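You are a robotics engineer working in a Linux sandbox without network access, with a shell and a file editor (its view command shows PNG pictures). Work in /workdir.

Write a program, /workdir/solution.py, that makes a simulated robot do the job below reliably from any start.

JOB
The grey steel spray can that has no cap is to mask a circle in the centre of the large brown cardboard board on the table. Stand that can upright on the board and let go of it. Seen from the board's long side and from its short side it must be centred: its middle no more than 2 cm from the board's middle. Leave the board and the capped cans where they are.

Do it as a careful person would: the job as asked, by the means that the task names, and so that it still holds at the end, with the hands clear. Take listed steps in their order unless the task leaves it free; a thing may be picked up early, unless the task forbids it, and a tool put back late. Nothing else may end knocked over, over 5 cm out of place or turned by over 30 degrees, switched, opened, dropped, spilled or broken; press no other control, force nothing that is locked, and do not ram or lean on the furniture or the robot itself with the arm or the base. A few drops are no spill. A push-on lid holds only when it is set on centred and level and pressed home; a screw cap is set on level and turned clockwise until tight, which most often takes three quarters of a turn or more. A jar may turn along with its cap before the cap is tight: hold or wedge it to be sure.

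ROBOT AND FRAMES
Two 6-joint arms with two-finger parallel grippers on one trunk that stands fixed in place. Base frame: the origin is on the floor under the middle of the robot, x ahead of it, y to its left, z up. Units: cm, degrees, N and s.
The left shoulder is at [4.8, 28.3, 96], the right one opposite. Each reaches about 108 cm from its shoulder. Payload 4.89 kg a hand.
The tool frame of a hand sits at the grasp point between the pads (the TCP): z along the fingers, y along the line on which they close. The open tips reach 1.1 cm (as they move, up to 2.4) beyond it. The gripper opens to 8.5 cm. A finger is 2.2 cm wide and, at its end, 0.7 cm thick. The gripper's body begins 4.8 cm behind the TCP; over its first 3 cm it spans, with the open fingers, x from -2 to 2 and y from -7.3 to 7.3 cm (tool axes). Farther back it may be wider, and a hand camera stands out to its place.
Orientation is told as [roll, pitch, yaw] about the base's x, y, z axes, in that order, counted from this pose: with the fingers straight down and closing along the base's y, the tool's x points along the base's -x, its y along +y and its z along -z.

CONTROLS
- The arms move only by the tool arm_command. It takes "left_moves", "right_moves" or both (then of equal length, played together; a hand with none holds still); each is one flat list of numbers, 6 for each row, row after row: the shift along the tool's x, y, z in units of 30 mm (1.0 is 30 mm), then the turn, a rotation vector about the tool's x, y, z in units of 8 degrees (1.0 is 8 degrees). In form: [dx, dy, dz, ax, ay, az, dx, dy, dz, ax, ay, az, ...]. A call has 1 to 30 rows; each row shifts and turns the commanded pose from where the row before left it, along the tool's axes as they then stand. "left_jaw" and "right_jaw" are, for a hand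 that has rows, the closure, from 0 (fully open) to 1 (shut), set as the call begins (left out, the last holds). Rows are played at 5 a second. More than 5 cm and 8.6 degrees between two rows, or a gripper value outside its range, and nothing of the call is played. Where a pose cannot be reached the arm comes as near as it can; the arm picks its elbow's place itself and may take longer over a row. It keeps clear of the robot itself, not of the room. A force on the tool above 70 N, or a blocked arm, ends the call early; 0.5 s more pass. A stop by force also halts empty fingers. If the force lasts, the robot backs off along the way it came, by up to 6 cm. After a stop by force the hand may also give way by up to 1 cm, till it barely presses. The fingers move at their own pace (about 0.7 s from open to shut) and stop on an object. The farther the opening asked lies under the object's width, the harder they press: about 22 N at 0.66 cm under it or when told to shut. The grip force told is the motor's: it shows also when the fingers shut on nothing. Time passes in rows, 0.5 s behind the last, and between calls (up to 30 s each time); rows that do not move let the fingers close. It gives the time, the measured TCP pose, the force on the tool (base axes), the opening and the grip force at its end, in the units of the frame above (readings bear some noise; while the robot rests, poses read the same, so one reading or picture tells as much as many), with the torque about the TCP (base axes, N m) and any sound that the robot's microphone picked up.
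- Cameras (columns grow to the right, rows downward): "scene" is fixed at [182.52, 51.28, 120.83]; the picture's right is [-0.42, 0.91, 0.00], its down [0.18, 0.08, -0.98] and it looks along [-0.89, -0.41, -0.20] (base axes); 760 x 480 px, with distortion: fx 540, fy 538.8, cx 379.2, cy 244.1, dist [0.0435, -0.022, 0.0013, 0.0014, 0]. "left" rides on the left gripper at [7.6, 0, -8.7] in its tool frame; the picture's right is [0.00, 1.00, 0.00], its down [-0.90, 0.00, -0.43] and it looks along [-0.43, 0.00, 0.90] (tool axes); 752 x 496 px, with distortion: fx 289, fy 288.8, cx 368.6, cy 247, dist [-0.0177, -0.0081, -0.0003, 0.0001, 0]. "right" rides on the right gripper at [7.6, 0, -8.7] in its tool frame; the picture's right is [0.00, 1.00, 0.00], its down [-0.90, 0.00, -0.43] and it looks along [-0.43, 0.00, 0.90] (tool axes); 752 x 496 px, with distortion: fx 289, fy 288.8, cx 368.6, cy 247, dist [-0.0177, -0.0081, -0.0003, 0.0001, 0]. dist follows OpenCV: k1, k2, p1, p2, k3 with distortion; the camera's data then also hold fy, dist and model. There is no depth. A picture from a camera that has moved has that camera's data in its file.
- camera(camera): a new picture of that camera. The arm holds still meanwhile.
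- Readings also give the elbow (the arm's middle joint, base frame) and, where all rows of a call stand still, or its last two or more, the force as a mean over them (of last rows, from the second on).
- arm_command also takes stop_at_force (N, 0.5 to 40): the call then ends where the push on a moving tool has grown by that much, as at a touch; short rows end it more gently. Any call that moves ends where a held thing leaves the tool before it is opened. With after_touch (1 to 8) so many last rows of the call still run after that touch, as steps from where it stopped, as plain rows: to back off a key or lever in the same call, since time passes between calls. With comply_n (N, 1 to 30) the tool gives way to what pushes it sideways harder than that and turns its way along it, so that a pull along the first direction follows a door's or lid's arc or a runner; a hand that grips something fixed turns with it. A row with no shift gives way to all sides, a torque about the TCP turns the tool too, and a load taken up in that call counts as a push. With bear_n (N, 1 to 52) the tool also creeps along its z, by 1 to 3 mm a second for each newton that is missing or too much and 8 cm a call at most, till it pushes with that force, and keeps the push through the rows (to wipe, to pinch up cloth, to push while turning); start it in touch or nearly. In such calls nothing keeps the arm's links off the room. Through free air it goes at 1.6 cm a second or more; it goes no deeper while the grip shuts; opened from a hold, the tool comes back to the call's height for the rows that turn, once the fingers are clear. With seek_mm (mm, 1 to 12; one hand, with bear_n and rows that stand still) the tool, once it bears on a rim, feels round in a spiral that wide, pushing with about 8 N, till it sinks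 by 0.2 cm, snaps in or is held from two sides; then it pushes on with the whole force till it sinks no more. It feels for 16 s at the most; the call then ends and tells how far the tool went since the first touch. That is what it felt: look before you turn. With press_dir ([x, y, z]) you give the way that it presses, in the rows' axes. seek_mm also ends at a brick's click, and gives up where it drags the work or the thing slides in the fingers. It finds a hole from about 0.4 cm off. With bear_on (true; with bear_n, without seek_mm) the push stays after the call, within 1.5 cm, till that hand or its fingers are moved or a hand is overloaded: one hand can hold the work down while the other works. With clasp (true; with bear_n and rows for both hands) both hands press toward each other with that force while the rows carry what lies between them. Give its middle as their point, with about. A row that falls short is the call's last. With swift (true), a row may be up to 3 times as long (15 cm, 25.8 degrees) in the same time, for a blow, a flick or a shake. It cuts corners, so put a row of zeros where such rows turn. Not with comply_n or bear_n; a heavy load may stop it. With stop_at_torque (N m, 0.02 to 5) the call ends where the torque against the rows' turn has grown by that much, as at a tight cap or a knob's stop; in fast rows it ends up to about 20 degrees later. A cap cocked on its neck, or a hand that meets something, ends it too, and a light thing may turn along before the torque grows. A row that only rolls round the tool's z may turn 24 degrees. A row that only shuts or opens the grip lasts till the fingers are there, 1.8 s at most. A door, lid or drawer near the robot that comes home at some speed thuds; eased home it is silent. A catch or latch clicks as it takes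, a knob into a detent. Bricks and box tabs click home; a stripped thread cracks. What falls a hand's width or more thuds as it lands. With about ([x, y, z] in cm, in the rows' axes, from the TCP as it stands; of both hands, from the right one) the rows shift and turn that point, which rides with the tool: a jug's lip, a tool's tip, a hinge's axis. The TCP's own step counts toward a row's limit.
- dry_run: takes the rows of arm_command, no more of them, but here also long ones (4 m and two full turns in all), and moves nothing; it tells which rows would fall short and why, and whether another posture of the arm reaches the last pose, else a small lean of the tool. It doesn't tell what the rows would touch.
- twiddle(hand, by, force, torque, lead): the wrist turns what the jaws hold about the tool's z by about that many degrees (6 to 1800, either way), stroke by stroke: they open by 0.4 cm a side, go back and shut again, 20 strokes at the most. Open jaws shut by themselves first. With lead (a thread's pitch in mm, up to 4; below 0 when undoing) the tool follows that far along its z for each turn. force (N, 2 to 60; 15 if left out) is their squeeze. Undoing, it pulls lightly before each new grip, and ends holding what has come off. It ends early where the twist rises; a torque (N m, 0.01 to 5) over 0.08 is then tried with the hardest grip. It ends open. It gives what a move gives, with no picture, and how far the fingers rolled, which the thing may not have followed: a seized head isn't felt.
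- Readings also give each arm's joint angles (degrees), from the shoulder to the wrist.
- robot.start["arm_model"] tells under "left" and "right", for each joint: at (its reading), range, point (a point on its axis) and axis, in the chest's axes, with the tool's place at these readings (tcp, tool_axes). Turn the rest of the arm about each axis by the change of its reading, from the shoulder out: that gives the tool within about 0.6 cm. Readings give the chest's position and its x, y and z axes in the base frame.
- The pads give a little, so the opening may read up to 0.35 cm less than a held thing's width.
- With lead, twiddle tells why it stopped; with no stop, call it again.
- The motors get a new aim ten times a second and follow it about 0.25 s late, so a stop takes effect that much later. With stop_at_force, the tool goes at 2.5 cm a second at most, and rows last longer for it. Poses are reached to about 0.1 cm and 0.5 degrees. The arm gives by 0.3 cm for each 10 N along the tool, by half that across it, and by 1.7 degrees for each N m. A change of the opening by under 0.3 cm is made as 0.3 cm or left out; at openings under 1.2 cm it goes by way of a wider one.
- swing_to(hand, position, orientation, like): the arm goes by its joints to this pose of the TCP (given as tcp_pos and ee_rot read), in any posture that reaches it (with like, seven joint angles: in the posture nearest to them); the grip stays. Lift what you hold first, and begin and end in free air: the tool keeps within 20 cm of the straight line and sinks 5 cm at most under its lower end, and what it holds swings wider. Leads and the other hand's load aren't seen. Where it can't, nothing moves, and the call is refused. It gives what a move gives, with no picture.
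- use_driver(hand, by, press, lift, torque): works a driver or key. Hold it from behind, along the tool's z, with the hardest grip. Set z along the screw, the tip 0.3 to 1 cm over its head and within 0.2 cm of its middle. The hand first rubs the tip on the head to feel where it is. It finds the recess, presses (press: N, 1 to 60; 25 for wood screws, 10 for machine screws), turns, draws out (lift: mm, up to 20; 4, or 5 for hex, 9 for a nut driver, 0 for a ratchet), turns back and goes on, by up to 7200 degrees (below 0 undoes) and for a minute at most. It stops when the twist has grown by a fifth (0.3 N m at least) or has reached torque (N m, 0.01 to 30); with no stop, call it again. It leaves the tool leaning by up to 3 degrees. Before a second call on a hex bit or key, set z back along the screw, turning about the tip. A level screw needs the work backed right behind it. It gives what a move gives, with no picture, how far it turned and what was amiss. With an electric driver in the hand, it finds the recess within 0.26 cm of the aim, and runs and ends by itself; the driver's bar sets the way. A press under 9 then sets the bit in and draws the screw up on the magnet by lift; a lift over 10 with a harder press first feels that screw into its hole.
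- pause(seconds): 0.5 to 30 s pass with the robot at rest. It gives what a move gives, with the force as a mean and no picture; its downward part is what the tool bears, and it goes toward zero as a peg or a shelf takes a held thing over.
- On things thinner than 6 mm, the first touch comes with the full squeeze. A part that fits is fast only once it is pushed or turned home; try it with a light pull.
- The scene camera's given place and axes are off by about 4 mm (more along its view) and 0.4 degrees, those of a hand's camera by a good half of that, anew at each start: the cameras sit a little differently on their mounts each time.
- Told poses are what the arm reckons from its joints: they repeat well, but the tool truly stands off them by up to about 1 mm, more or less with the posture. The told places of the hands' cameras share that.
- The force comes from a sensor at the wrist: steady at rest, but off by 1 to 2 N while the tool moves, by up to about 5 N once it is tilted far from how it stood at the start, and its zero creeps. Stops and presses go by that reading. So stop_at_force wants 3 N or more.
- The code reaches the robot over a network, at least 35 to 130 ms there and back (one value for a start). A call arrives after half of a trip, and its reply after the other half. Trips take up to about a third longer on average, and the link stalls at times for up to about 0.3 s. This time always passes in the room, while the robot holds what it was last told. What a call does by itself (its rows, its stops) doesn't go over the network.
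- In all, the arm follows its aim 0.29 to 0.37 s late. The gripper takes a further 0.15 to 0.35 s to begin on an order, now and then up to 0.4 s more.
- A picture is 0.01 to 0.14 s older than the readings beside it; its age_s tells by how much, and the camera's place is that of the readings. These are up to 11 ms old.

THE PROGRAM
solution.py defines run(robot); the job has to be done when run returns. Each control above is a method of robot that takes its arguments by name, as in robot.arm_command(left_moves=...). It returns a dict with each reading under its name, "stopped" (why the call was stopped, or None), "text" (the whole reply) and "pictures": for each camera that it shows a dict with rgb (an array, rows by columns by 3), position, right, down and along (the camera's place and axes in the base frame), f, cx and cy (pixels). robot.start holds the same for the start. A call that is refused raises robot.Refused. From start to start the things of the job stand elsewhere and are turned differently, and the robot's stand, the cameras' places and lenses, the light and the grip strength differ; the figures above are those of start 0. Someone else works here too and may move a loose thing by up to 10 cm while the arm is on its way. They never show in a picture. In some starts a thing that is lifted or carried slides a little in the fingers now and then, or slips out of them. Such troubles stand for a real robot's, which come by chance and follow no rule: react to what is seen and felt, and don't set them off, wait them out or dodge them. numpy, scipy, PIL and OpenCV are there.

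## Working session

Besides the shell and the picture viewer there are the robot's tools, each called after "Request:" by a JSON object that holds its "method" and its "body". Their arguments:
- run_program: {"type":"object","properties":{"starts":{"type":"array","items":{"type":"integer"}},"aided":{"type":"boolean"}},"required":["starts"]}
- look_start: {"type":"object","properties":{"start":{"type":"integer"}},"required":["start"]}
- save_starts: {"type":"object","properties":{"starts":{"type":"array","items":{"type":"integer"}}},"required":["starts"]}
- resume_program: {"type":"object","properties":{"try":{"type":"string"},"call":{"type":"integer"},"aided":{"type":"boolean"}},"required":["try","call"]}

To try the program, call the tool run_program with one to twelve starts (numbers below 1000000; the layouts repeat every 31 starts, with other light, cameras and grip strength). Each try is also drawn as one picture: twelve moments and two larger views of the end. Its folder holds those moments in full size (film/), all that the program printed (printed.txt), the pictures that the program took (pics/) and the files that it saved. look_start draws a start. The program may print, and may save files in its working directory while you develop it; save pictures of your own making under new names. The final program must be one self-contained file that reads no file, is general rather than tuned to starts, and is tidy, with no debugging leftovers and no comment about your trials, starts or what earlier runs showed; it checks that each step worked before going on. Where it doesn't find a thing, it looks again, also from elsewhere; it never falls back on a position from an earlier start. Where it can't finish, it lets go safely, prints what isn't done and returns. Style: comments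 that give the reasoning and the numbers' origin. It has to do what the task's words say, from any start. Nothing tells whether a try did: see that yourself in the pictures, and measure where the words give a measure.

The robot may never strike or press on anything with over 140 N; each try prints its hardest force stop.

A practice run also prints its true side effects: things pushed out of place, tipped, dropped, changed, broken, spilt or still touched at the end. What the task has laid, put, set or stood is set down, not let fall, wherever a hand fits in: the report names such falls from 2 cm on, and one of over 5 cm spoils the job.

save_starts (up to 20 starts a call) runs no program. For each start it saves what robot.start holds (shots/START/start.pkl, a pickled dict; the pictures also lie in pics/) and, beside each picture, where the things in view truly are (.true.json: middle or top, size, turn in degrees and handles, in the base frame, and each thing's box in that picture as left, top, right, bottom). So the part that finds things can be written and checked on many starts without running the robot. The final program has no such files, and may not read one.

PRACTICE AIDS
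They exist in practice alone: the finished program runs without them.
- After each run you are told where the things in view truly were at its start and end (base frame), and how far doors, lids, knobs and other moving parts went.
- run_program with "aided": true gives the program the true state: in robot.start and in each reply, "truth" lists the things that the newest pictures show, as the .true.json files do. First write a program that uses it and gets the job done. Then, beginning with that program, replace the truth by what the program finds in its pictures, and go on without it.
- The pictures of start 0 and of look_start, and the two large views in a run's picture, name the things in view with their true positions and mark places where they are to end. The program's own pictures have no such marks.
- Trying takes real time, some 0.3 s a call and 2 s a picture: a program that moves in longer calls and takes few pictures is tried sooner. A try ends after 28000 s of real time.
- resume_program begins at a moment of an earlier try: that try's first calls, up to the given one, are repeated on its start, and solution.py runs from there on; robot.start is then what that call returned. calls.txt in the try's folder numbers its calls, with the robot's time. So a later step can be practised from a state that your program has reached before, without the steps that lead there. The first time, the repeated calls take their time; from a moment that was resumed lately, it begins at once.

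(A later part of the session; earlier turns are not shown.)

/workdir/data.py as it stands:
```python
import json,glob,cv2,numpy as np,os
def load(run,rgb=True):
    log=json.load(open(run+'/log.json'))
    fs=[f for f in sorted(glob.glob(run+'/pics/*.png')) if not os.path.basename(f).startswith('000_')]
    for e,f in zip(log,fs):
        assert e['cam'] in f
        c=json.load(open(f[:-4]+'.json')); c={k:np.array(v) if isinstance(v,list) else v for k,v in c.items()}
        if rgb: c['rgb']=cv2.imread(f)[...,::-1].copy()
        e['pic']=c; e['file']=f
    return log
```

```bash
cd /workdir && python3 rep2.py 014 | cut -c1-420; grep -v 'pic .* survey' runs/014_start62/dbg.txt | grep -v "cmd.*'l'.*'r'" | grep -v '^find_board' | head -48 | cut -c1-230; head -3 runs/014_start186/dbg.txt;  grep 'find_board' runs/014_start186/dbg.txt; tail -3 runs/014_start186/dbg.txt
```

```text
014_start62 1.5r |the fingers did not ge| 1.5r |the fingers did not ge| 1.4r |the fingers did not ge| 1.5r
014_start64 6.8r 8.3l
014_start75 7.3r
014_start78 7.6r
014_start85 7.7l 2.5(2.5) |the can slid in the fi| 7.7l 3.7(3.6) |the can slid in the fi| 7.7l 0.7(0.5) 0.6(0.4) 0.6(0.5)
014_start89 7.9r
014_start93 2.1r 3.6(3.6) |the can slid in the fi| 0.9r 3.3(3.6) |the can slid in the fi| 8.3l 3.5(3.6) |the can slid in the fi| 8.3l 0.4(0.3) 0.4(0.3)
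014_start95 6.8r 8.3l
014_start124 -0.2r 8.3l
014_start155 1.6r 3.8(3.7) |the can slid in the fi| 6.3r 3.5(3.6) |the can slid in the fi| 6.3r 3.7(3.6) |the can slid in the fi| 6.3r 3.7(3.6) |the can slid in the fi| 6.3r
014_start186 1.7r 3.7(3.6) |the can slid in the fi| 6.4r 2.7(2.6) |the can slid in the fi| 6.5r 0.4(0.5) 0.4(0.4) 0.4(0.5) 0.5(0.5) 1.1(1.1) 1.1(1.1)
014_start217 1.2r
survey: open,err,black,err,white,err,ghostO,ghostC,boarderr,relerr
41
[0.55 0.02 0.55 0.05 0.42 0.06 0.   0.   0.14 0.01]
[0.66 0.27 0.63 0.47 0.55 0.48 0.   0.   0.31 0.29]
[0.78 0.67 0.69 0.9  0.6  0.84 0.   0.   0.62 0.54]
lookout: open,err,ghostO,ghostC [0.71 0.02 0.   0.  ] [0.77 0.18 0.   0.06] [0.81 0.45 0.   0.45]
slide err -0.2999999999999945 0.24000000000000057
mount_error [ 0.08 -0.15 -0.62] 0.1s
mount_error [ 0.03  0.11 -0.01] 0.1s
find_cans O0.66[109.93 -37.67  86.  ] C0.62[ 92.68 -44.88  86.  ] C0.53[106.43 -48.73  86.  ] 3.7s
choose_transfer ('1.5', 'right', array([83.53, 34.58, 86.4 ]), array([108.94, -37.58,  95.  ,  60.  ,  -5.02])) 5.0s
  pic right approach TRUE [110.4, -37.4, 92.9] 0 [83.6, 34.9, 86.2] [[93.5, -45.0], [107.0, -48.5]]
find_cans O0.72[110.38 -37.71  86.  ] C0.59[ 93.43 -45.17  86.  ] C0.48[106.09 -48.21  86.  ] 0.4s
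  cmd t=21.4  ('r', [103.41, -37.14, 104.99], [0.4, -64.9, -5.4], 'F', [-2.1, -0.1, 1.4], 8.51, 0.1)  
  pic right approach TRUE [110.4, -37.4, 92.9] 0 [83.6, 34.9, 86.2] [[93.5, -45.0], [107.0, -48.5]]
stands_ready True 0.1s
  cmd t=23.7 {'stop_at_force': 8} ('r', [104.81, -37.22, 102.95], [-0.6, -64.8, -4.6], 'F', [-1.6, 2.1, 3.8], 8.51, 0.5) stopped in row 3 (right hand): the force on the tool changed by as much as was asked; the commanded pose now 
  cmd t=24.8  ('r', [103.9, -37.17, 104.83], [0.0, -65.0, -4.2], 'F', [-1.5, 0.7, 0.6], 8.51, 0.0)  
  cmd t=26.9  ('r', [90.85, -36.02, 116.0], [0.4, -25.1, -5.2], 'F', [0.1, 0.3, -0.3], 8.51, 0.2)  
PRINT Looking again: the fingers did not get round the can.
find_cans O0.66[109.87 -37.81  86.  ] C0.62[ 92.67 -44.94  86.  ] C0.53[106.23 -48.83  86.  ] 3.7s
choose_transfer ('1.5', 'right', array([83.53, 34.58, 86.4 ]), array([108.87, -37.72,  95.  ,  60.  ,  -5.09])) 4.8s
  pic right approach TRUE [110.4, -37.4, 92.9] 0 [83.6, 34.9, 86.2] [[93.5, -45.0], [107.0, -48.5]]
find_cans O0.75[110.36 -37.59  86.  ] C0.57[ 93.42 -45.14  86.  ] C0.57[106.37 -48.41  86.  ] 0.4s
  cmd t=48.5  ('r', [103.4, -37.06, 105.07], [-0.3, -65.1, -4.6], 'F', [-2.5, 0.0, 0.5], 8.51, 0.1)  
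  pic right approach TRUE [110.4, -37.4, 92.9] 0 [83.6, 34.9, 86.2] [[93.5, -45.0], [107.0, -48.5]]
stands_ready True 0.1s
  cmd t=50.9 {'stop_at_force': 8} ('r', [104.97, -37.1, 102.55], [-0.7, -64.8, -4.3], 'F', [-0.9, 0.6, 0.3], 8.51, 0.0) stopped in row 3 (right hand): the force on the tool changed by as much as was asked; the commanded pose now l
  cmd t=52.0  ('r', [103.92, -37.03, 105.06], [0.5, -65.3, -4.9], 'F', [-1.9, -0.4, 1.0], 8.51, 0.0)  
  cmd t=54.1  ('r', [91.01, -35.95, 116.01], [0.1, -24.9, -4.9], 'F', [-0.7, -0.2, -0.1], 8.51, 0.1)  
PRINT Looking again: the fingers did not get round the can.
find_cans O0.66[109.91 -37.73  86.  ] C0.62[ 92.66 -44.88  86.  ] C0.54[106.37 -48.77  86.  ] 3.9s
choose_transfer ('1.4', 'right', array([83.53, 34.48, 86.4 ]), array([108.91, -37.65,  95.  ,  60.  ,  -5.05])) 5.3s
  pic right approach TRUE [110.4, -37.4, 92.9] 0 [83.6, 34.9, 86.2] [[93.5, -45.0], [107.0, -48.5]]
find_cans O0.73[110.42 -37.53  86.  ] C0.57[ 93.42 -45.13  86.  ] C0.48[106.07 -48.18  86.  ] 0.5s
  cmd t=76.5  ('r', [103.39, -36.94, 105.05], [0.3, -64.8, -5.2], 'F', [-1.3, -0.1, 0.5], 8.51, 0.1)  
  pic right approach TRUE [110.4, -37.4, 92.9] 0 [83.6, 34.9, 86.2] [[93.5, -45.0], [107.0, -48.5]]
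stands_ready True 0.1s
  cmd t=79.0 {'stop_at_force': 8} ('r', [104.97, -37.07, 102.7], [-0.7, -64.4, -4.4], 'F', [-1.6, 0.6, 1.3], 8.51, 0.1) stopped in row 3 (right hand): the force on the tool changed by as much as was asked; the commanded pose now l
  cmd t=80.1  ('r', [103.91, -36.98, 104.91], [1.2, -65.1, -5.7], 'F', [-1.7, 0.1, 0.0], 8.51, 0.0)  
  cmd t=82.2  ('r', [91.02, -35.92, 116.03], [0.0, -24.9, -4.7], 'F', [0.1, -0.5, -0.1], 8.51, 0.0)  
PRINT Looking again: the fingers did not get round the can.
find_cans O0.66[109.89 -37.68  86.  ] C0.62[ 92.64 -44.93  86.  ] C0.55[106.44 -48.71  86.  ] 4.0s
choose_transfer ('1.5', 'right', array([83.53, 34.48, 86.4 ]), array([108.89, -37.59,  95.  ,  60.  ,  -5.02])) 5.5s
  pic right approach TRUE [110.4, -37.4, 92.9] 0 [83.6, 34.9, 86.2] [[93.5, -45.0], [107.0, -48.5]]
find_cans O0.75[110.4  -37.58  86.  ] C0.59[ 93.44 -45.17  86.  ] C0.47[106.05 -48.24  86.  ] 0.4s
  cmd t=104.8  ('r', [103.44, -37.02, 105.0], [-0.3, -65.0, -4.5], 'F', [-1.9, 0.8, 1.5], 8.51, 0.1)  
  pic right approach TRUE [110.4, -37.4, 92.9] 0 [83.6, 34.9, 86.2] [[93.5, -45.0], [107.0, -48.5]]
stands_ready True 0.1s
  cmd t=110.3 {'stop_at_force': 8} ('r', [109.47, -37.47, 94.97], [-0.3, -65.1, -4.5], 'F', [-1.8, 0.6, 1.1], 8.51, 0.0)  
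  cmd t=112.6 {'right_jaw': 0.4} ('r', [109.46, -37.45, 94.99], [-0.2, -65.1, -4.6], 'F', [-1.8, 1.0, 1.7], 6.85, 40.5)  
  pic right carry TRUE [110.4, -37.5, 92.9] 0 [83.6, 34.9, 86.2] [[93.5, -45.0], [107.0, -48.5]]
  cmd t=114.0  ('r', [109.44, -37.56, 98.43], [-0.2, -65.0, -5.1], 'F', [-2.4, 0.4, -2.4], 6.85, 40.9)  
  pic right carry TRUE [110.4, -37.6, 96.3] 0 [83.6, 34.9, 86.2] [[93.5, -45.0], [107.0, -48.5]]
slide_in_hand -0.0 0.3s
mount_error [ 0.03 -0.23 -0.22] 0.1s
mount_error [-0.25  0.05  0.05] 0.1s
  cmd t=3.0  ('l', [69.96, 4.03, 135.99], [-0.1, -28.0, -34.9], 'F', [0.6, 0.3, 0.5], 8.51, 0.1) ('r', [69.97, -51.92, 135.98], [0.0, -25.8, 18.1], 'F', [0.2, -0.2, -0.5], 8.51, 0.1)  
find_board [ 83.11  34.58 152.44] 0.3s
find_board [ 83.17  34.58 152.44] 0.3s
find_board [ 83.07  34.58 152.44] 0.4s
find_board [ 83.11  34.58 152.65] 0.3s
  pic scene survey TRUE [82.7, 34.3, 93.3] 0 [83.6, 34.9, 86.2] [[93.5, -45.0], [107.0, -48.5]]
find_cans O0.65[82.54 34.26 86.4 ] C0.64[ 92.98 -44.77  86.  ] C0.52[106.28 -48.45  86.  ] 4.2s
PRINT Done: the can stands 0.4 cm along and 0.5 cm across from the board's middle.
```

```bash
cd /workdir/final; ls -la; cat build.sh; cat a_head.py; cat c_plan.py
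```

```text
total 104
drwxr-xr-x  2 agent agent  4096 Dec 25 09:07 .
drwxr-xr-x 10 agent agent  4096 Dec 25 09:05 ..
-rw-r--r--  1 agent agent  1708 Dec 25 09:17 a_head.py
-rw-r--r--  1 agent agent 15801 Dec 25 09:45 b_vision.py
-rwxr-xr-x  1 agent agent   245 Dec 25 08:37 build.sh
-rw-r--r--  1 agent agent  9990 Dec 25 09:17 c_plan.py
-rw-r--r--  1 agent agent 37881 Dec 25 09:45 clean.py
-rw-r--r--  1 agent agent 10382 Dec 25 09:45 d_job.py
-rw-r--r--  1 agent agent  2423 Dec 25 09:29 dev.py
-rw-r--r--  1 agent agent  1752 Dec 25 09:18 inject.py
#!/bin/bash
cd /workdir/final
cat a_head.py b_vision.py c_plan.py d_job.py > clean.py
if [ "$1" = dev ]; then cat clean.py dev.py > ../solution.py; else cp clean.py ../solution.py; fi
python3 -m py_compile ../solution.py && wc -l ../solution.py
"""Stand the spray can that has no cap in the middle of the cardboard board.

The work goes in rounds. A round looks over the table and ends the job if the can stands
centred. Otherwise one hand takes the can by its wall, carries it over and sets it down by
touch. Whatever goes amiss (a thing has been moved, the can slides in the fingers) ends the
round with the can let go and the hand raised, and the next round goes on from what it sees.

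Lengths are in cm, angles in degrees and places in the base frame. A can's "foot" is the middle
of its base. A hand's "pose" is (x, y, z, tilt, yaw): the fingers close along a level line and
are tilted up from straight down, towards the heading yaw.
"""
import itertools
from collections import namedtuple

import cv2
import numpy as np
from scipy.spatial.transform import Rotation

UP = np.array([0.0, 0.0, 1.0])
HANDS = ("left", "right")

# Measured sizes of the table and the things. Their places all come from the pictures.
TABLE_Z = 86.0
BOARD_HALF = np.array([25.3, 18.5])
BOARD_THICK = 0.4
CAN_RADIUS = 3.45
CAPPED_RADIUS, CAPPED_TOP = 3.3, 19.5

# The can is taken from the side, so that nothing comes near its nozzle. The pads lie above its
# centre of mass (about 7), so that it hangs upright, and 3 under the end of its wall.
GRIP_HEIGHT = 9.0


class Setback(Exception):
    """A step did not work out; the job goes on from a fresh look."""


def unit(v):
    return v / np.linalg.norm(v, axis=-1, keepdims=True)


def heading(degrees):
    """The level unit vector(s) at this yaw."""
    a = np.radians(degrees)
    return np.stack([np.cos(a), np.sin(a), 0 * a], -1)


def grid(*ranges):
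    return np.stack(np.meshgrid(*ranges, indexing="ij"), -1)


# ---------------------------------------------------------------------------------------------
# Planning. The arms do not keep clear of the room by themselves, so each way is checked
# against the capped cans, with a model of the hand and the forearm.
# ---------------------------------------------------------------------------------------------

FINGERS_DOWN = np.diag([-1.0, 1.0, -1.0])
# A grip is (tilt, short). From a tilt of 55 on, the gripper's body (4.8 behind the TCP) clears
# the can's shoulder; the TCP stays a little short of the can's axis to widen that gap.
GRIPS = tuple(itertools.product((55, 60, 65), (0.7, 1.0)))
# High enough to clear the board's edge after a slide, and so low that a can that slips out
# lands on its base.
CARRY_LIFT = 3.5
# The open fingers wait this far above the grip: 3.5 over the nozzle's top (15.5).
HOVER = 10.0
# From this height on, the hand passes some 10 over the capped cans.
LOOKOUT = 30.0
# Balls (x, y, z, radius in tool axes) that cover the wrist, the camera and the open gripper.
HAND_BALLS = np.array(
    [(0, 0, z, 4.0) for z in range(-27, -10, 2)]
    + [(7.6, 0, -9.7, 3.3), (4.5, 0, -11, 2.5)]
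    + [(0, side * y, z, r) for side in (-1, 1) for y, z, r in
       [(4.3, 0.3, 1.1), (4.5, -1.5, 1.4), (5.0, -3.5, 1.9), (5.2, -5.5, 2.3), (5.2, -7.2, 2.3), (3.5, -9, 2.5)]])
# The forearm and the wrist's links, taken as thick as the widest joint housing among them.
LINK_RADIUS = 6.8
# Places within easy reach of both arms, where one can put the can down for the other.
RELAY_SPOTS = grid([80.0, 92.0], [-16.0, -8.0, 0.0, 8.0], [TABLE_Z]).reshape(-1, 3)

Reach = namedtuple("Reach", "value short hover grip")
Transfer = namedtuple("Transfer", "value arm goal pick way")


def best_of(plans):
    """The plan of the highest value, or None if none is possible."""
    return max((plan for plan in plans if plan and plan.value > -np.inf), key=lambda plan: plan.value, default=None)


def tool_axes(poses):
    poses = np.asarray(poses, float)
    angles = np.stack([0 * poses[..., 3], -poses[..., 3], poses[..., 4]], -1)
    return Rotation.from_euler("xyz", angles, degrees=True).as_matrix() @ FINGERS_DOWN


def holding(foot, tilt, short, yaw):
    """The pose of a hand that holds a can with this foot."""
    return np.array([*(foot + GRIP_HEIGHT * UP - short * heading(yaw)), tilt, yaw])


def sampled(waypoints, per_leg):
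    return np.vstack([np.linspace(a, b, per_leg) for a, b in zip(waypoints, waypoints[1:])])


def run_lengths(way):
    return np.concatenate([[0], np.cumsum(np.linalg.norm(np.diff(way[:, :3], axis=0), axis=1))])


class Arm:
    """One arm's geometry, from the robot's own model, and the plans that rest on it."""

    def __init__(self, start, hand):
        model = start["arm_model"][hand]
        point, axis = np.array(model["point"]), np.array(model["axis"])
        across = axis[1]
        self.hand = hand
        self.base = point[0] + start["chest position"]
        self.upper, self.fore = (np.linalg.norm(np.cross(point[j] - point[i], across)) for i, j in [(1, 3), (3, 4)])
        self.offset = (point[5] - point[0]) @ across
        self.plane = (point[4] - point[0]) @ across
        self.wrist = abs((point[6] - point[5]) @ axis[5])
        self.tool = abs((model["tcp"] - point[5]) @ axis[6])

    def bearing(self, places):
        """The yaw of the arm's plane when its last joint is over these places."""
        dx, dy, _ = (places - self.base).T
        return np.degrees(np.arctan2(dy, dx) - np.arcsin(self.offset / np.hypot(dx, dy)))

    def margins(self, poses, capped):
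        """The least reach to spare, and the least gap to a capped can, over these poses."""
        axes = tool_axes(poses)
        tcp, fingers = poses[:, :3], axes[:, :, 2]
        wrist3 = tcp - self.tool * fingers
        yaw = self.bearing(wrist3)
        ahead, across = heading(yaw), heading(yaw + 90)
        link = unit(np.cross(fingers, across))
        wrist2 = wrist3 - self.wrist * link
        wrist1 = wrist2 - (self.offset - self.plane) * across
        out, rise = np.sum((wrist1 - self.base) * ahead, 1), wrist1[:, 2] - self.base[2]
        span = np.hypot(out, rise)
        bend = np.arccos(np.clip((span ** 2 + self.upper ** 2 - self.fore ** 2) / (2 * span * self.upper), -1, 1))
        slope = (np.arctan2(rise, out) + bend)[:, None]
        elbow = self.base + self.plane * across + self.upper * (np.cos(slope) * ahead + np.sin(slope) * UP)
        links = np.concatenate([np.linspace(elbow, wrist1, 16, axis=1),
                                np.linspace(wrist1 - 2 * np.sign(self.offset) * across, wrist2, 8, axis=1),
                                np.linspace(wrist2 - link, wrist3 + link, 7, axis=1)], axis=1)
        balls = np.concatenate([tcp[:, None] + HAND_BALLS[:, :3] @ axes.transpose(0, 2, 1), links], axis=1)
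        radii = np.concatenate([HAND_BALLS[:, 3], np.full(links.shape[1], LINK_RADIUS)])
        gap = np.inf
        for foot in capped:
            aside = np.linalg.norm(balls[..., :2] - foot[:2], axis=-1) - CAPPED_RADIUS
            above = balls[..., 2] - foot[2] - CAPPED_TOP
            away = np.where((aside > 0) & (above > 0), np.hypot(aside, above), np.maximum(aside, above))
            gap = min(gap, np.min(away - radii))
        return self.upper + self.fore - span.max(), gap

    def rating(self, poses, capped):
        """A way's worth, 9 at best. The first 2 cm of room count double; more than 5 cm of it, or
        than 4 cm of reach, gains nothing. The places and the model are good to about 0.5 cm."""
        spare, gap = self.margins(poses, capped)
        if spare < 0.5 or gap < -0.5:
            return -np.inf
        return min(gap, 2.0) + min(gap, 5.0) + min(spare, 4.0) / 2

    def lookout(self, foot):
        """A pose well above all cans (and 88 out at most) whose camera looks straight at this one."""
        yaw = self.bearing(foot)
        back = max(14.0, np.linalg.norm((foot - self.base)[:2]) - 88.0)
        return np.array([*(foot - back * heading(yaw) + LOOKOUT * UP), 25.0, yaw])

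    def plan_reach(self, foot, capped, grips):
        """The best way from the lookout to a grip at this foot. Other things being equal, the
        hand comes in line with the arm, from behind, and takes the can deep."""
        plans = []
        for (tilt, short), turn, back in itertools.product(grips, range(-40, 41, 5), (6.0, 2.0)):
            yaw = self.bearing(foot) + turn
            hover = holding(foot + HOVER * UP - back * heading(yaw), tilt, short, yaw)
            grip = holding(foot, tilt, short, yaw)
            cost = abs(turn) / 60 + (tilt - 55) / 40 + (6 - back) / 10 + short
            value = self.rating(sampled([self.lookout(foot), hover, grip], 8), capped) - cost
            plans.append(Reach(value, short, hover, grip))
        return best_of(plans)

    def plan_carry(self, foot, goal, pick, place, capped):
        """The best level way for the held can: straight, or with one bend round the capped cans."""
        plans = []
        turns = [pick.grip[4] - self.bearing(foot), place.grip[4] - self.bearing(goal)]
        for bend in [(goal - foot) / 2] + [d * heading(a) for d in (12, 20) for a in range(0, 360, 30)]:
            feet = sampled([foot, foot + bend, goal], 12)
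            feet[:, 2] = foot[2] + CARRY_LIFT
            run = run_lengths(feet)
            yaws = self.bearing(feet) + np.interp(run, [0, run[-1]], turns)
            way = np.array([holding(f, pick.grip[3], pick.short, yaw) for f, yaw in zip(feet, yaws)])
            nearest = min((np.linalg.norm((feet - other)[:, :2], axis=1).min() for other in capped), default=np.inf)
            gap = min(nearest - CAN_RADIUS - CAPPED_RADIUS, 5.0)
            if gap > 0.5:
                plans.append(Transfer(self.rating(way, capped) + gap - run[-1] / 20, self, goal, pick, way))
        return best_of(plans)

    def plan_transfer(self, foot, goal, capped):
        """The best way to bring the can from foot to goal in one grip; it is as good as the
        worse of its two ends."""
        best = None
        for grip in GRIPS:
            pick, place = (self.plan_reach(end, capped, [grip]) for end in (foot, goal))
            if pick and place and (not best or min(pick.value, place.value) > best.value):
                carry = self.plan_carry(foot, goal, pick, place, capped)
                if carry:
                    best = carry._replace(value=min(pick.value, place.value))
        return best


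def choose_transfer(arms, foot, board, capped):
    """The next transfer: to the board's middle, or to a relay spot where one grip would not
    reach or would leave under about 3 cm of room (a value of 6). A second grip costs 1.5."""
    direct = best_of(arm.plan_transfer(foot, board.middle, capped) for arm in arms)
    if direct and direct.value > 6:
        return direct
    plans = [direct]
    for spot in board.ground(RELAY_SPOTS):
        if abs(board.outside(spot)) > CAN_RADIUS + 1.5:   # not astride the board's edge
            first, second = (best_of(arm.plan_transfer(a, b, capped) for arm in arms)
                             for a, b in [(foot, spot), (spot, board.middle)])
            if first and second:
                plans.append(first._replace(value=min(first.value, second.value) - 1.5))
    return best_of(plans)


def legs(transfer, board):
    """The poses at which the carried can is checked: after the lift, then every 5 cm. A can that
    had slid down would push the board by its edge, so one check comes just before the edge,
    and then one every 2 cm till the can is 1 cm over it."""
    run, done = run_lengths(transfer.way), 0.0
    while True:
        pose = np.array([np.interp(done, run, column) for column in transfer.way.T])
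        yield pose
        if done >= run[-1]:
            return
        gap = board.outside(pose[:3] + transfer.pick.short * heading(pose[4])) - CAN_RADIUS
        done += 5.0 if gap < -1 else np.clip(gap - 0.5, 2.0, 5.0)
```

```bash
cd /workdir/final; cat d_job.py; cat ../tmp/p2.py; cat ../tmp/p4.py; cat ../tmp/h.py; cat dev.py
```

```text
# ---------------------------------------------------------------------------------------------
# Doing the job.
# ---------------------------------------------------------------------------------------------

# Poses about 50 above the table from which the hands' cameras see all of it. The first two
# pairs are always used, as one can may hide another from any one side; the rest where needed.
STATIONS = [{"left": (70, 4, 136, 28, -35), "right": (70, -52, 136, 26, 18)},
            {"left": (60, 28, 140, 20, -8), "right": (62, -12, 138, 25, -5)},
            {"left": (62, 48, 138, 20, 5), "right": (58, -32, 142, 15, -15)},
            {"left": (76, 30, 130, 30, -30), "right": (78, -24, 130, 25, -10)}]
# Where the idle hand waits, out of the other arm's way.
ASIDE = {"left": (58, 56, 134, 22, -35), "right": (58, -56, 134, 22, 35)}
# Asks for an opening of 5.1: the full squeeze on the can's wall, yet fingers that lose the can
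# stay far from its nozzle.
GRIP_CLOSURE = 0.4
# The can's 6.9, less up to 0.35 that the pads give, or up to 0.4 more if it leans on the edge.
HELD_WIDTHS = (6.5, 7.4)
# Fingers that are this near to the opening asked hold nothing.
EMPTY_WIDTH = 5.4
# After a longer slide the pads are near the end of the wall, and the can is gripped anew.
MOST_SLIDE = 1.3
# Half of the 2 cm that the job allows; the other half is left for the error of measuring.
CENTRED = 1.0
# One or two transfers do the job; the rest is for slips and for things that have been moved.
ROUNDS = 15

Table = namedtuple("Table", "board foot capped")


class Job:
    def __init__(self, robot):
        self.robot = robot
        self.readings = robot.start
        self.arms = [Arm(robot.start, hand) for hand in HANDS]
        self.doubted = np.full(3, np.inf)
        self.mounts = {hand: mount_error(robot.start["pictures"][hand], *self.tool(hand), self.opening(hand))
                       for hand in HANDS}

    def tool(self, hand):
        """The TCP and the tool's axes (as columns)."""
        turn = Rotation.from_euler("xyz", self.readings[hand + "_ee_rot"], degrees=True)
        return np.array(self.readings[hand + "_tcp_pos"], float), turn.as_matrix() @ FINGERS_DOWN

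    def pose(self, hand):
        _, pitch, yaw = self.readings[hand + "_ee_rot"]
        return np.array([*self.readings[hand + "_tcp_pos"], -pitch, yaw])

    def opening(self, hand):
        return self.readings[hand + "_gripper_width"]

    def holds(self, hand):
        return HELD_WIDTHS[0] < self.opening(hand) < HELD_WIDTHS[1]

    def look(self, camera):
        return View(self.robot.camera(camera=camera)["pictures"][camera], self.mounts.get(camera))

    def rows(self, hand, pose, step):
        """Rows (units of 3 cm and 8 degrees) in a straight line to pose, of step cm and 6 degrees at most."""
        tcp, axes = self.tool(hand)
        shift = pose[:3] - tcp
        turn = Rotation.from_matrix(axes.T @ tool_axes(pose)).as_rotvec(degrees=True)
        count = int(max(np.linalg.norm(shift) / step, np.linalg.norm(turn) / 6)) + 1
        turned = Rotation.from_rotvec(np.outer(np.arange(count) / count, turn), degrees=True)
        return np.column_stack([turned.inv().apply(shift @ axes) / 3, np.tile(turn / 8, (count, 1))]) / count

    def move(self, poses, step=4.0, **options):
        """Move each hand named to its pose; tells whether all got there without a stop."""
        rows = {hand: self.rows(hand, np.array(pose, float), step) for hand, pose in poses.items()}
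        count = max(map(len, rows.values()))
        rows = {hand: np.pad(r, [(0, count - len(r)), (0, 0)]) for hand, r in rows.items()}
        for first in range(0, count, 30):
            moves = {hand + "_moves": r[first:first + 30].ravel().tolist() for hand, r in rows.items()}
            self.readings = self.robot.arm_command(**moves, **options)
            if self.readings["stopped"]:
                return False
        return all(np.linalg.norm(self.tool(hand)[0] - pose[:3]) < 0.6 for hand, pose in poses.items())

    def set_jaw(self, hand, closure):
        """Five still rows and the call's last 0.5 s cover the gripper's delay and its travel."""
        self.readings = self.robot.arm_command(**{hand + "_moves": [0] * 6 * 5, hand + "_jaw": closure})

    def survey(self):
        """Find the board and the cans, from further stations for as long as one is missing."""
        views = []
        for station in STATIONS:
            self.move(station)
            views += [self.look(hand) for hand in HANDS]
            board = find_board(views) if station is not STATIONS[0] else None
            if board:
                can, capped = find_cans(views + [self.look("scene")], board, WORK_AREA)
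                if can and (len(capped) >= 2 or station is STATIONS[-1]):
                    return Table(board, can.foot, [other.foot for other in capped])
        raise Setback("the can without a cap is not seen standing upright" if board else "the board is not seen")

    def approach(self, transfer, table):
        """Bring the open fingers round the can, looking twice more on the way, as it may have
        been moved. Gives the transfer as planned anew from the closer look."""
        arm, hand = transfer.arm, transfer.arm.hand
        if not self.move({**ASIDE, hand: arm.lookout(table.foot)}):
            raise Setback("the hand did not get over the can")
        cells = np.arange(-20.0, 21)
        can, capped = find_cans([self.look(hand)], table.board, table.foot + grid(cells, cells, [0]))
        if not can or np.linalg.norm(can.foot - table.foot) > 3:
            raise Setback("the can is no longer where it was seen")
        # A capped can of which more than half shows at a new place is kept clear of as well.
        moved = [other.foot for other in capped
                 if other.score > 0.5 and all(np.linalg.norm(other.foot - known) > 1.5 for known in table.capped)]
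        transfer = arm.plan_transfer(can.foot, transfer.goal, table.capped + moved)
        if not transfer or not self.move({hand: transfer.pick.hover}, step=3.0):
            raise Setback("the way to the can is not free")
        # A place that was doubted before and has now been found anew needs no second doubt.
        confirmed = np.linalg.norm(can.foot - self.doubted) < 0.6
        if not confirmed and not stands_ready(self.look(hand), can, transfer.pick.grip[4]):
            self.doubted = can.foot
            raise Setback("the can is no longer in front of the fingers")
        if not self.move({hand: transfer.pick.grip}, step=1.5, stop_at_force=8):
            raise Setback("the fingers did not get round the can")
        return transfer

    def held_foot(self, hand, transfer):
        """Where the can's foot is if it has not slid since it was gripped."""
        pose = self.pose(hand)
        return pose[:3] - GRIP_HEIGHT * UP + transfer.pick.short * heading(pose[4])

    def carry(self, transfer, board):
        """Grip the can and carry it, leg by leg. It is set down at the goal, or as soon as its
        grip is in doubt."""
        hand = transfer.arm.hand
        self.set_jaw(hand, GRIP_CLOSURE)
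        if not self.holds(hand):
            raise Setback("the fingers did not close on the can")
        gripped = self.look(hand), self.held_foot(hand, transfer)
        slide, last_force = 0.0, np.inf
        try:
            for pose in legs(transfer, board):
                arrived = self.move({hand: pose}, step=1.5)
                seen = slide_in_hand(*gripped, self.look(hand), self.held_foot(hand, transfer))
                slide = slide if seen is None else seen
                # The can weighs 3.3 N, so a rise of 2 N tells that the table has taken it over.
                force = self.readings[hand + "_force"][2]
                if not self.holds(hand) or seen is None or slide > MOST_SLIDE or force > last_force + 2:
                    raise Setback("the can slid in the fingers")
                if not arrived:
                    raise Setback("the hand was stopped on its way")
                last_force = force
        finally:
            foot = self.held_foot(hand, transfer) - slide * UP
            self.lower(hand, foot[2] - board.ground(foot)[2])

    def lower(self, hand, gap):
        """Lower the can, which hangs about gap above its support, till that bears its weight
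        (4 N, at under 1 cm a second). A stop more than 1 cm early is tested by a further push."""
        touch = self.pose(hand) - [0, 0, max(gap, 0), 0, 0]
        for _ in range(3):
            if self.opening(hand) < EMPTY_WIDTH:
                return
            self.move({hand: touch - [0, 0, 1.0, 0, 0]}, step=0.15, stop_at_force=4)
            if self.pose(hand)[2] < touch[2] + 1.0:
                return

    def withdraw(self, arm):
        """Open the fingers fully, draw them up and back off the can, and rise over all cans."""
        hand = arm.hand
        for _ in range(3):
            if self.opening(hand) < 8.3:
                self.set_jaw(hand, 0)
        pose = self.pose(hand)
        rise = TABLE_Z + GRIP_HEIGHT + HOVER - pose[2]
        if rise > 1:
            self.move({hand: pose + [*(rise * (UP - 0.4 * heading(pose[4]))), 0, 0]}, step=2.0)
        if pose[2] < TABLE_Z + LOOKOUT - 1:
            self.move({hand: arm.lookout(np.array([*pose[:2], TABLE_Z]))})

    def bring_nearer(self, table):
        transfer = choose_transfer(self.arms, table.foot, table.board, table.capped)
        if not transfer:
            raise Setback("neither arm has a free way for the can")
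        try:
            self.carry(self.approach(transfer, table), table.board)
        finally:
            self.withdraw(transfer.arm)


def run(robot):
    job = Job(robot)
    for rounds_left in range(ROUNDS, -1, -1):
        try:
            table = job.survey()
            offset = table.board.offset(table.foot)
            state = "the can stands %.1f cm along and %.1f cm across from the board's middle" % tuple(offset)
            if offset.max() <= CENTRED:
                print("Done: %s." % state)
                return
            if rounds_left:
                job.bring_nearer(table)
        except (Setback, robot.Refused) as trouble:
            state = str(trouble)
            print("Looking again: %s." % state)
    print("Not done: the can is not seen to stand centred on the board (%s)." % state)
import sys,pickle,json,time,glob
sys.path.insert(0,'/workdir/final'); sys.path.insert(0,'/workdir')
import clean
from clean import *
from data import load
np.set_printoptions(precision=2,suppress=True,linewidth=200)
s=pickle.load(open('shots/0/start.pkl','rb')); A=Arm(s,'right')
print(A.base,A.upper,A.fore,A.offset,A.plane,A.wrist,A.tool)
src=open('final/c_plan.py').read()
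import types
code=src[src.index('    def margins'):src.index('    def rating')].replace('return self.upper + self.fore - span.max(), gap','return balls,radii,away-radii')
ns=dict(vars(clean)); exec('class X:\n'+code,ns)
for nm,P,bl in [('first',[[104.22,-36.67,105.02,55,-10.2],[110.26,-37.68,95,55,-9.9]],[93.5,-45,86]),('first end',[[110.26,-37.68,95,55,-9.9]]*2,[94.3,-45,86]),('second',[[110.5,-37.6,95,60,-14.9]]*2,[94.7,-45.1,86])]:
    b,r,g=ns['X'].margins(A,sampled(np.array(P,float),5),[np.array(bl)])
    for i in range(5): k=np.argmin(g[i]); print(nm,i,k-len(HAND_BALLS),b[i,k],r[k],'%.2f'%g[i,k])
print(b[0,len(HAND_BALLS):])
L=load('runs/008_start2'); e=[e for e in L if e['stage']=='cans_near'][7]
v=View(e['pic'],np.array([-0.2,-0.23,-0.1])); foot=np.array([82.49,-12.33,86]); c=np.arange(-4,5.)
feet=(foot+grid(c,c,[0])).reshape(-1,3)
print(pooled([v.support(can_outlines(OPEN_CAN,feet,v.place),.5)]).reshape(9,9)); print(fit_can([v],OPEN_CAN,foot))
from h import *
R=[]; rng=np.random.default_rng(0)
for r,st,e,v,F in close('runs/00[5678]*'):
    if st!='hover': continue
    foot,B=tru(e); yaw=e['now'][e['cam']+'_ee_rot'][2]
    row=[np.mean([stands_ready(v,foot+[rng.uniform(-.1,.6),rng.uniform(-.35,.35)]@F,yaw) for _ in range(4)])]
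    for d in (2,3,5,8): row.append(np.mean([stands_ready(v,foot+d*heading(a),yaw) for a in range(0,360,45)]))
    R.append(row)
    if row[0]<1: print(r,row)
print(np.mean(R,0))
s=pickle.load(open('shots/0/start.pkl','rb')); arms=[Arm(s,h) for h in HANDS]
for foot,caps,b in [([110.4,-37.4,86],[[93.5,-45,86],[107,-48.5,86]],(83.6,34.9,152)),([110.86,-37.75,86],[[93.17,-44.72,86],[107,-48.5,86]],(83.9,35.1,152))]:
    caps=list(np.array(caps)); t=choose_transfer(arms,np.array(foot),Board(*b),caps); print(t.value,t.goal,t.pick,t.arm.margins(sampled([t.pick.hover,t.pick.grip],8),caps),t.arm.margins(t.way,caps))
import sys,pickle,json,glob,os,time
sys.path.insert(0,'/workdir/final'); sys.path.insert(0,'/workdir')
import clean
from clean import *
from data import load
np.set_printoptions(precision=2,suppress=True,linewidth=200)
def mounts(r):
    n=r.split('start')[1]
    if os.path.exists(f'shots/{n}/start.pkl'):
        s=pickle.load(open(f'shots/{n}/start.pkl','rb'))
        return {h:mount_error(s['pictures'][h],np.array(s[h+'_tcp_pos']),Rotation.from_euler('xyz',s[h+'_ee_rot'],degrees=True).as_matrix()@FINGERS_DOWN,s[h+'_gripper_width']) for h in HANDS}
    l=[np.array(x.split('[')[1].split(']')[0].split(),float) for x in open(r+'/dbg.txt') if x.startswith('mount_error')]
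    return dict(zip(HANDS,l))
def tru(e):
    c=e['T']['webbing spray can']; b=e['T']['cardboard backing board']
    return np.array([*c['centre'][:2],c['foot_top_z'][0]]),Board(*b['centre'][:2],b['yaw'])
def close(pat):
    for r in sorted(glob.glob(pat)):
        L=load(r); M=mounts(r)
        for e in L:
            h=e['cam']
            if h=='scene' or not (e['stage'] in('cans_near','approach','still_there','pre'+h,'lookout'+h)): continue
            yield r,('hover' if e['now'][h+'_tcp_pos'][2]<110 else 'lookout'),e,View(e['pic'],M[h]),heading(e['now'][h+'_ee_rot'][2]+np.array([0,90]))


# ---- development only: logging ----
import json, time as _time
def dbg(*a):
    with open('dbg.txt', 'a') as f: f.write(' '.join(map(str, a)) + '\n')
np.set_printoptions(precision=2, suppress=True, linewidth=200)
_T = {}; _LOG = []
class _Proxy:
    def __init__(s, r): s.r = r; s.start = r.start; s.Refused = r.Refused; s.now = r.start
    def arm_command(s, **k):
        s.now = q = s.r.arm_command(**k)
        hs = [h for h in HANDS if h + '_moves' in k]
        dbg('  cmd t=%.1f' % q['time'], {a: b for a, b in k.items() if 'moves' not in a} or '', *[(h[0], q[h + '_tcp_pos'], q[h + '_ee_rot'], 'F', q[h + '_force'], q[h + '_gripper_width'], q[h + '_grasp_force']) for h in hs], q['stopped'] or '', q.get('sound') or '')
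        return q
    def camera(s, camera):
        import sys
        q = s.r.camera(camera=camera); caps = []
        for t in q.get('truth') or []:
            if t['name'] == 'spray can cap': caps.append(t)
            else: _T[t['name']] = t
        for t in caps: _T['cap%d' % (t['yaw'] < -92)] = t
        f = sys._getframe(2)
        while f.f_code.co_name.startswith('<'): f = f.f_back
        _LOG.append(dict(stage=f.f_code.co_name, cam=camera, T=dict(_T), now={k: v for k, v in s.now.items() if k not in ('pictures', 'truth', 'text', 'arm_model')}))
        json.dump(_LOG, open('log.json', 'w'), default=lambda o: np.asarray(o).tolist())
        if 'webbing spray can' in _T: c = _T['webbing spray can']; dbg('  pic', camera, f.f_code.co_name, 'TRUE', c['centre'], c['tilt'], _T.get('cardboard backing board', {}).get('centre'), [t['centre'][:2] for k, t in _T.items() if k[:3] == 'cap'])
        return q
def _wrap(name, show):
    f = globals()[name]
    def g(*a, **k):
        t = _time.process_time(); r = f(*a, **k); dbg(name, show(r), '%.1fs' % (_time.process_time() - t)); return r
    globals()[name] = g
_wrap('find_board', lambda b: b and np.array(b))
_wrap('find_cans', lambda cs: ' '.join('%s%.2f%s' % ('O' if c.shape is OPEN_CAN else 'C', c.score, str(c.foot) + '/' * bool(c.lean.any())) for c in [cs[0]] * bool(cs[0]) + cs[1]))
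_wrap('slide_in_hand', lambda s: s if s is None else '%.1f' % s)
_wrap('stands_ready', lambda s: s)
_wrap('mount_error', lambda s: s)
_wrap('choose_transfer', lambda t: t and ('%.1f' % t.value, t.arm.hand, t.goal, t.pick.grip))
_run = run; _print = print
def print(*a): dbg('PRINT', *a); _print(*a)
def run(robot): _run(_Proxy(robot))
```

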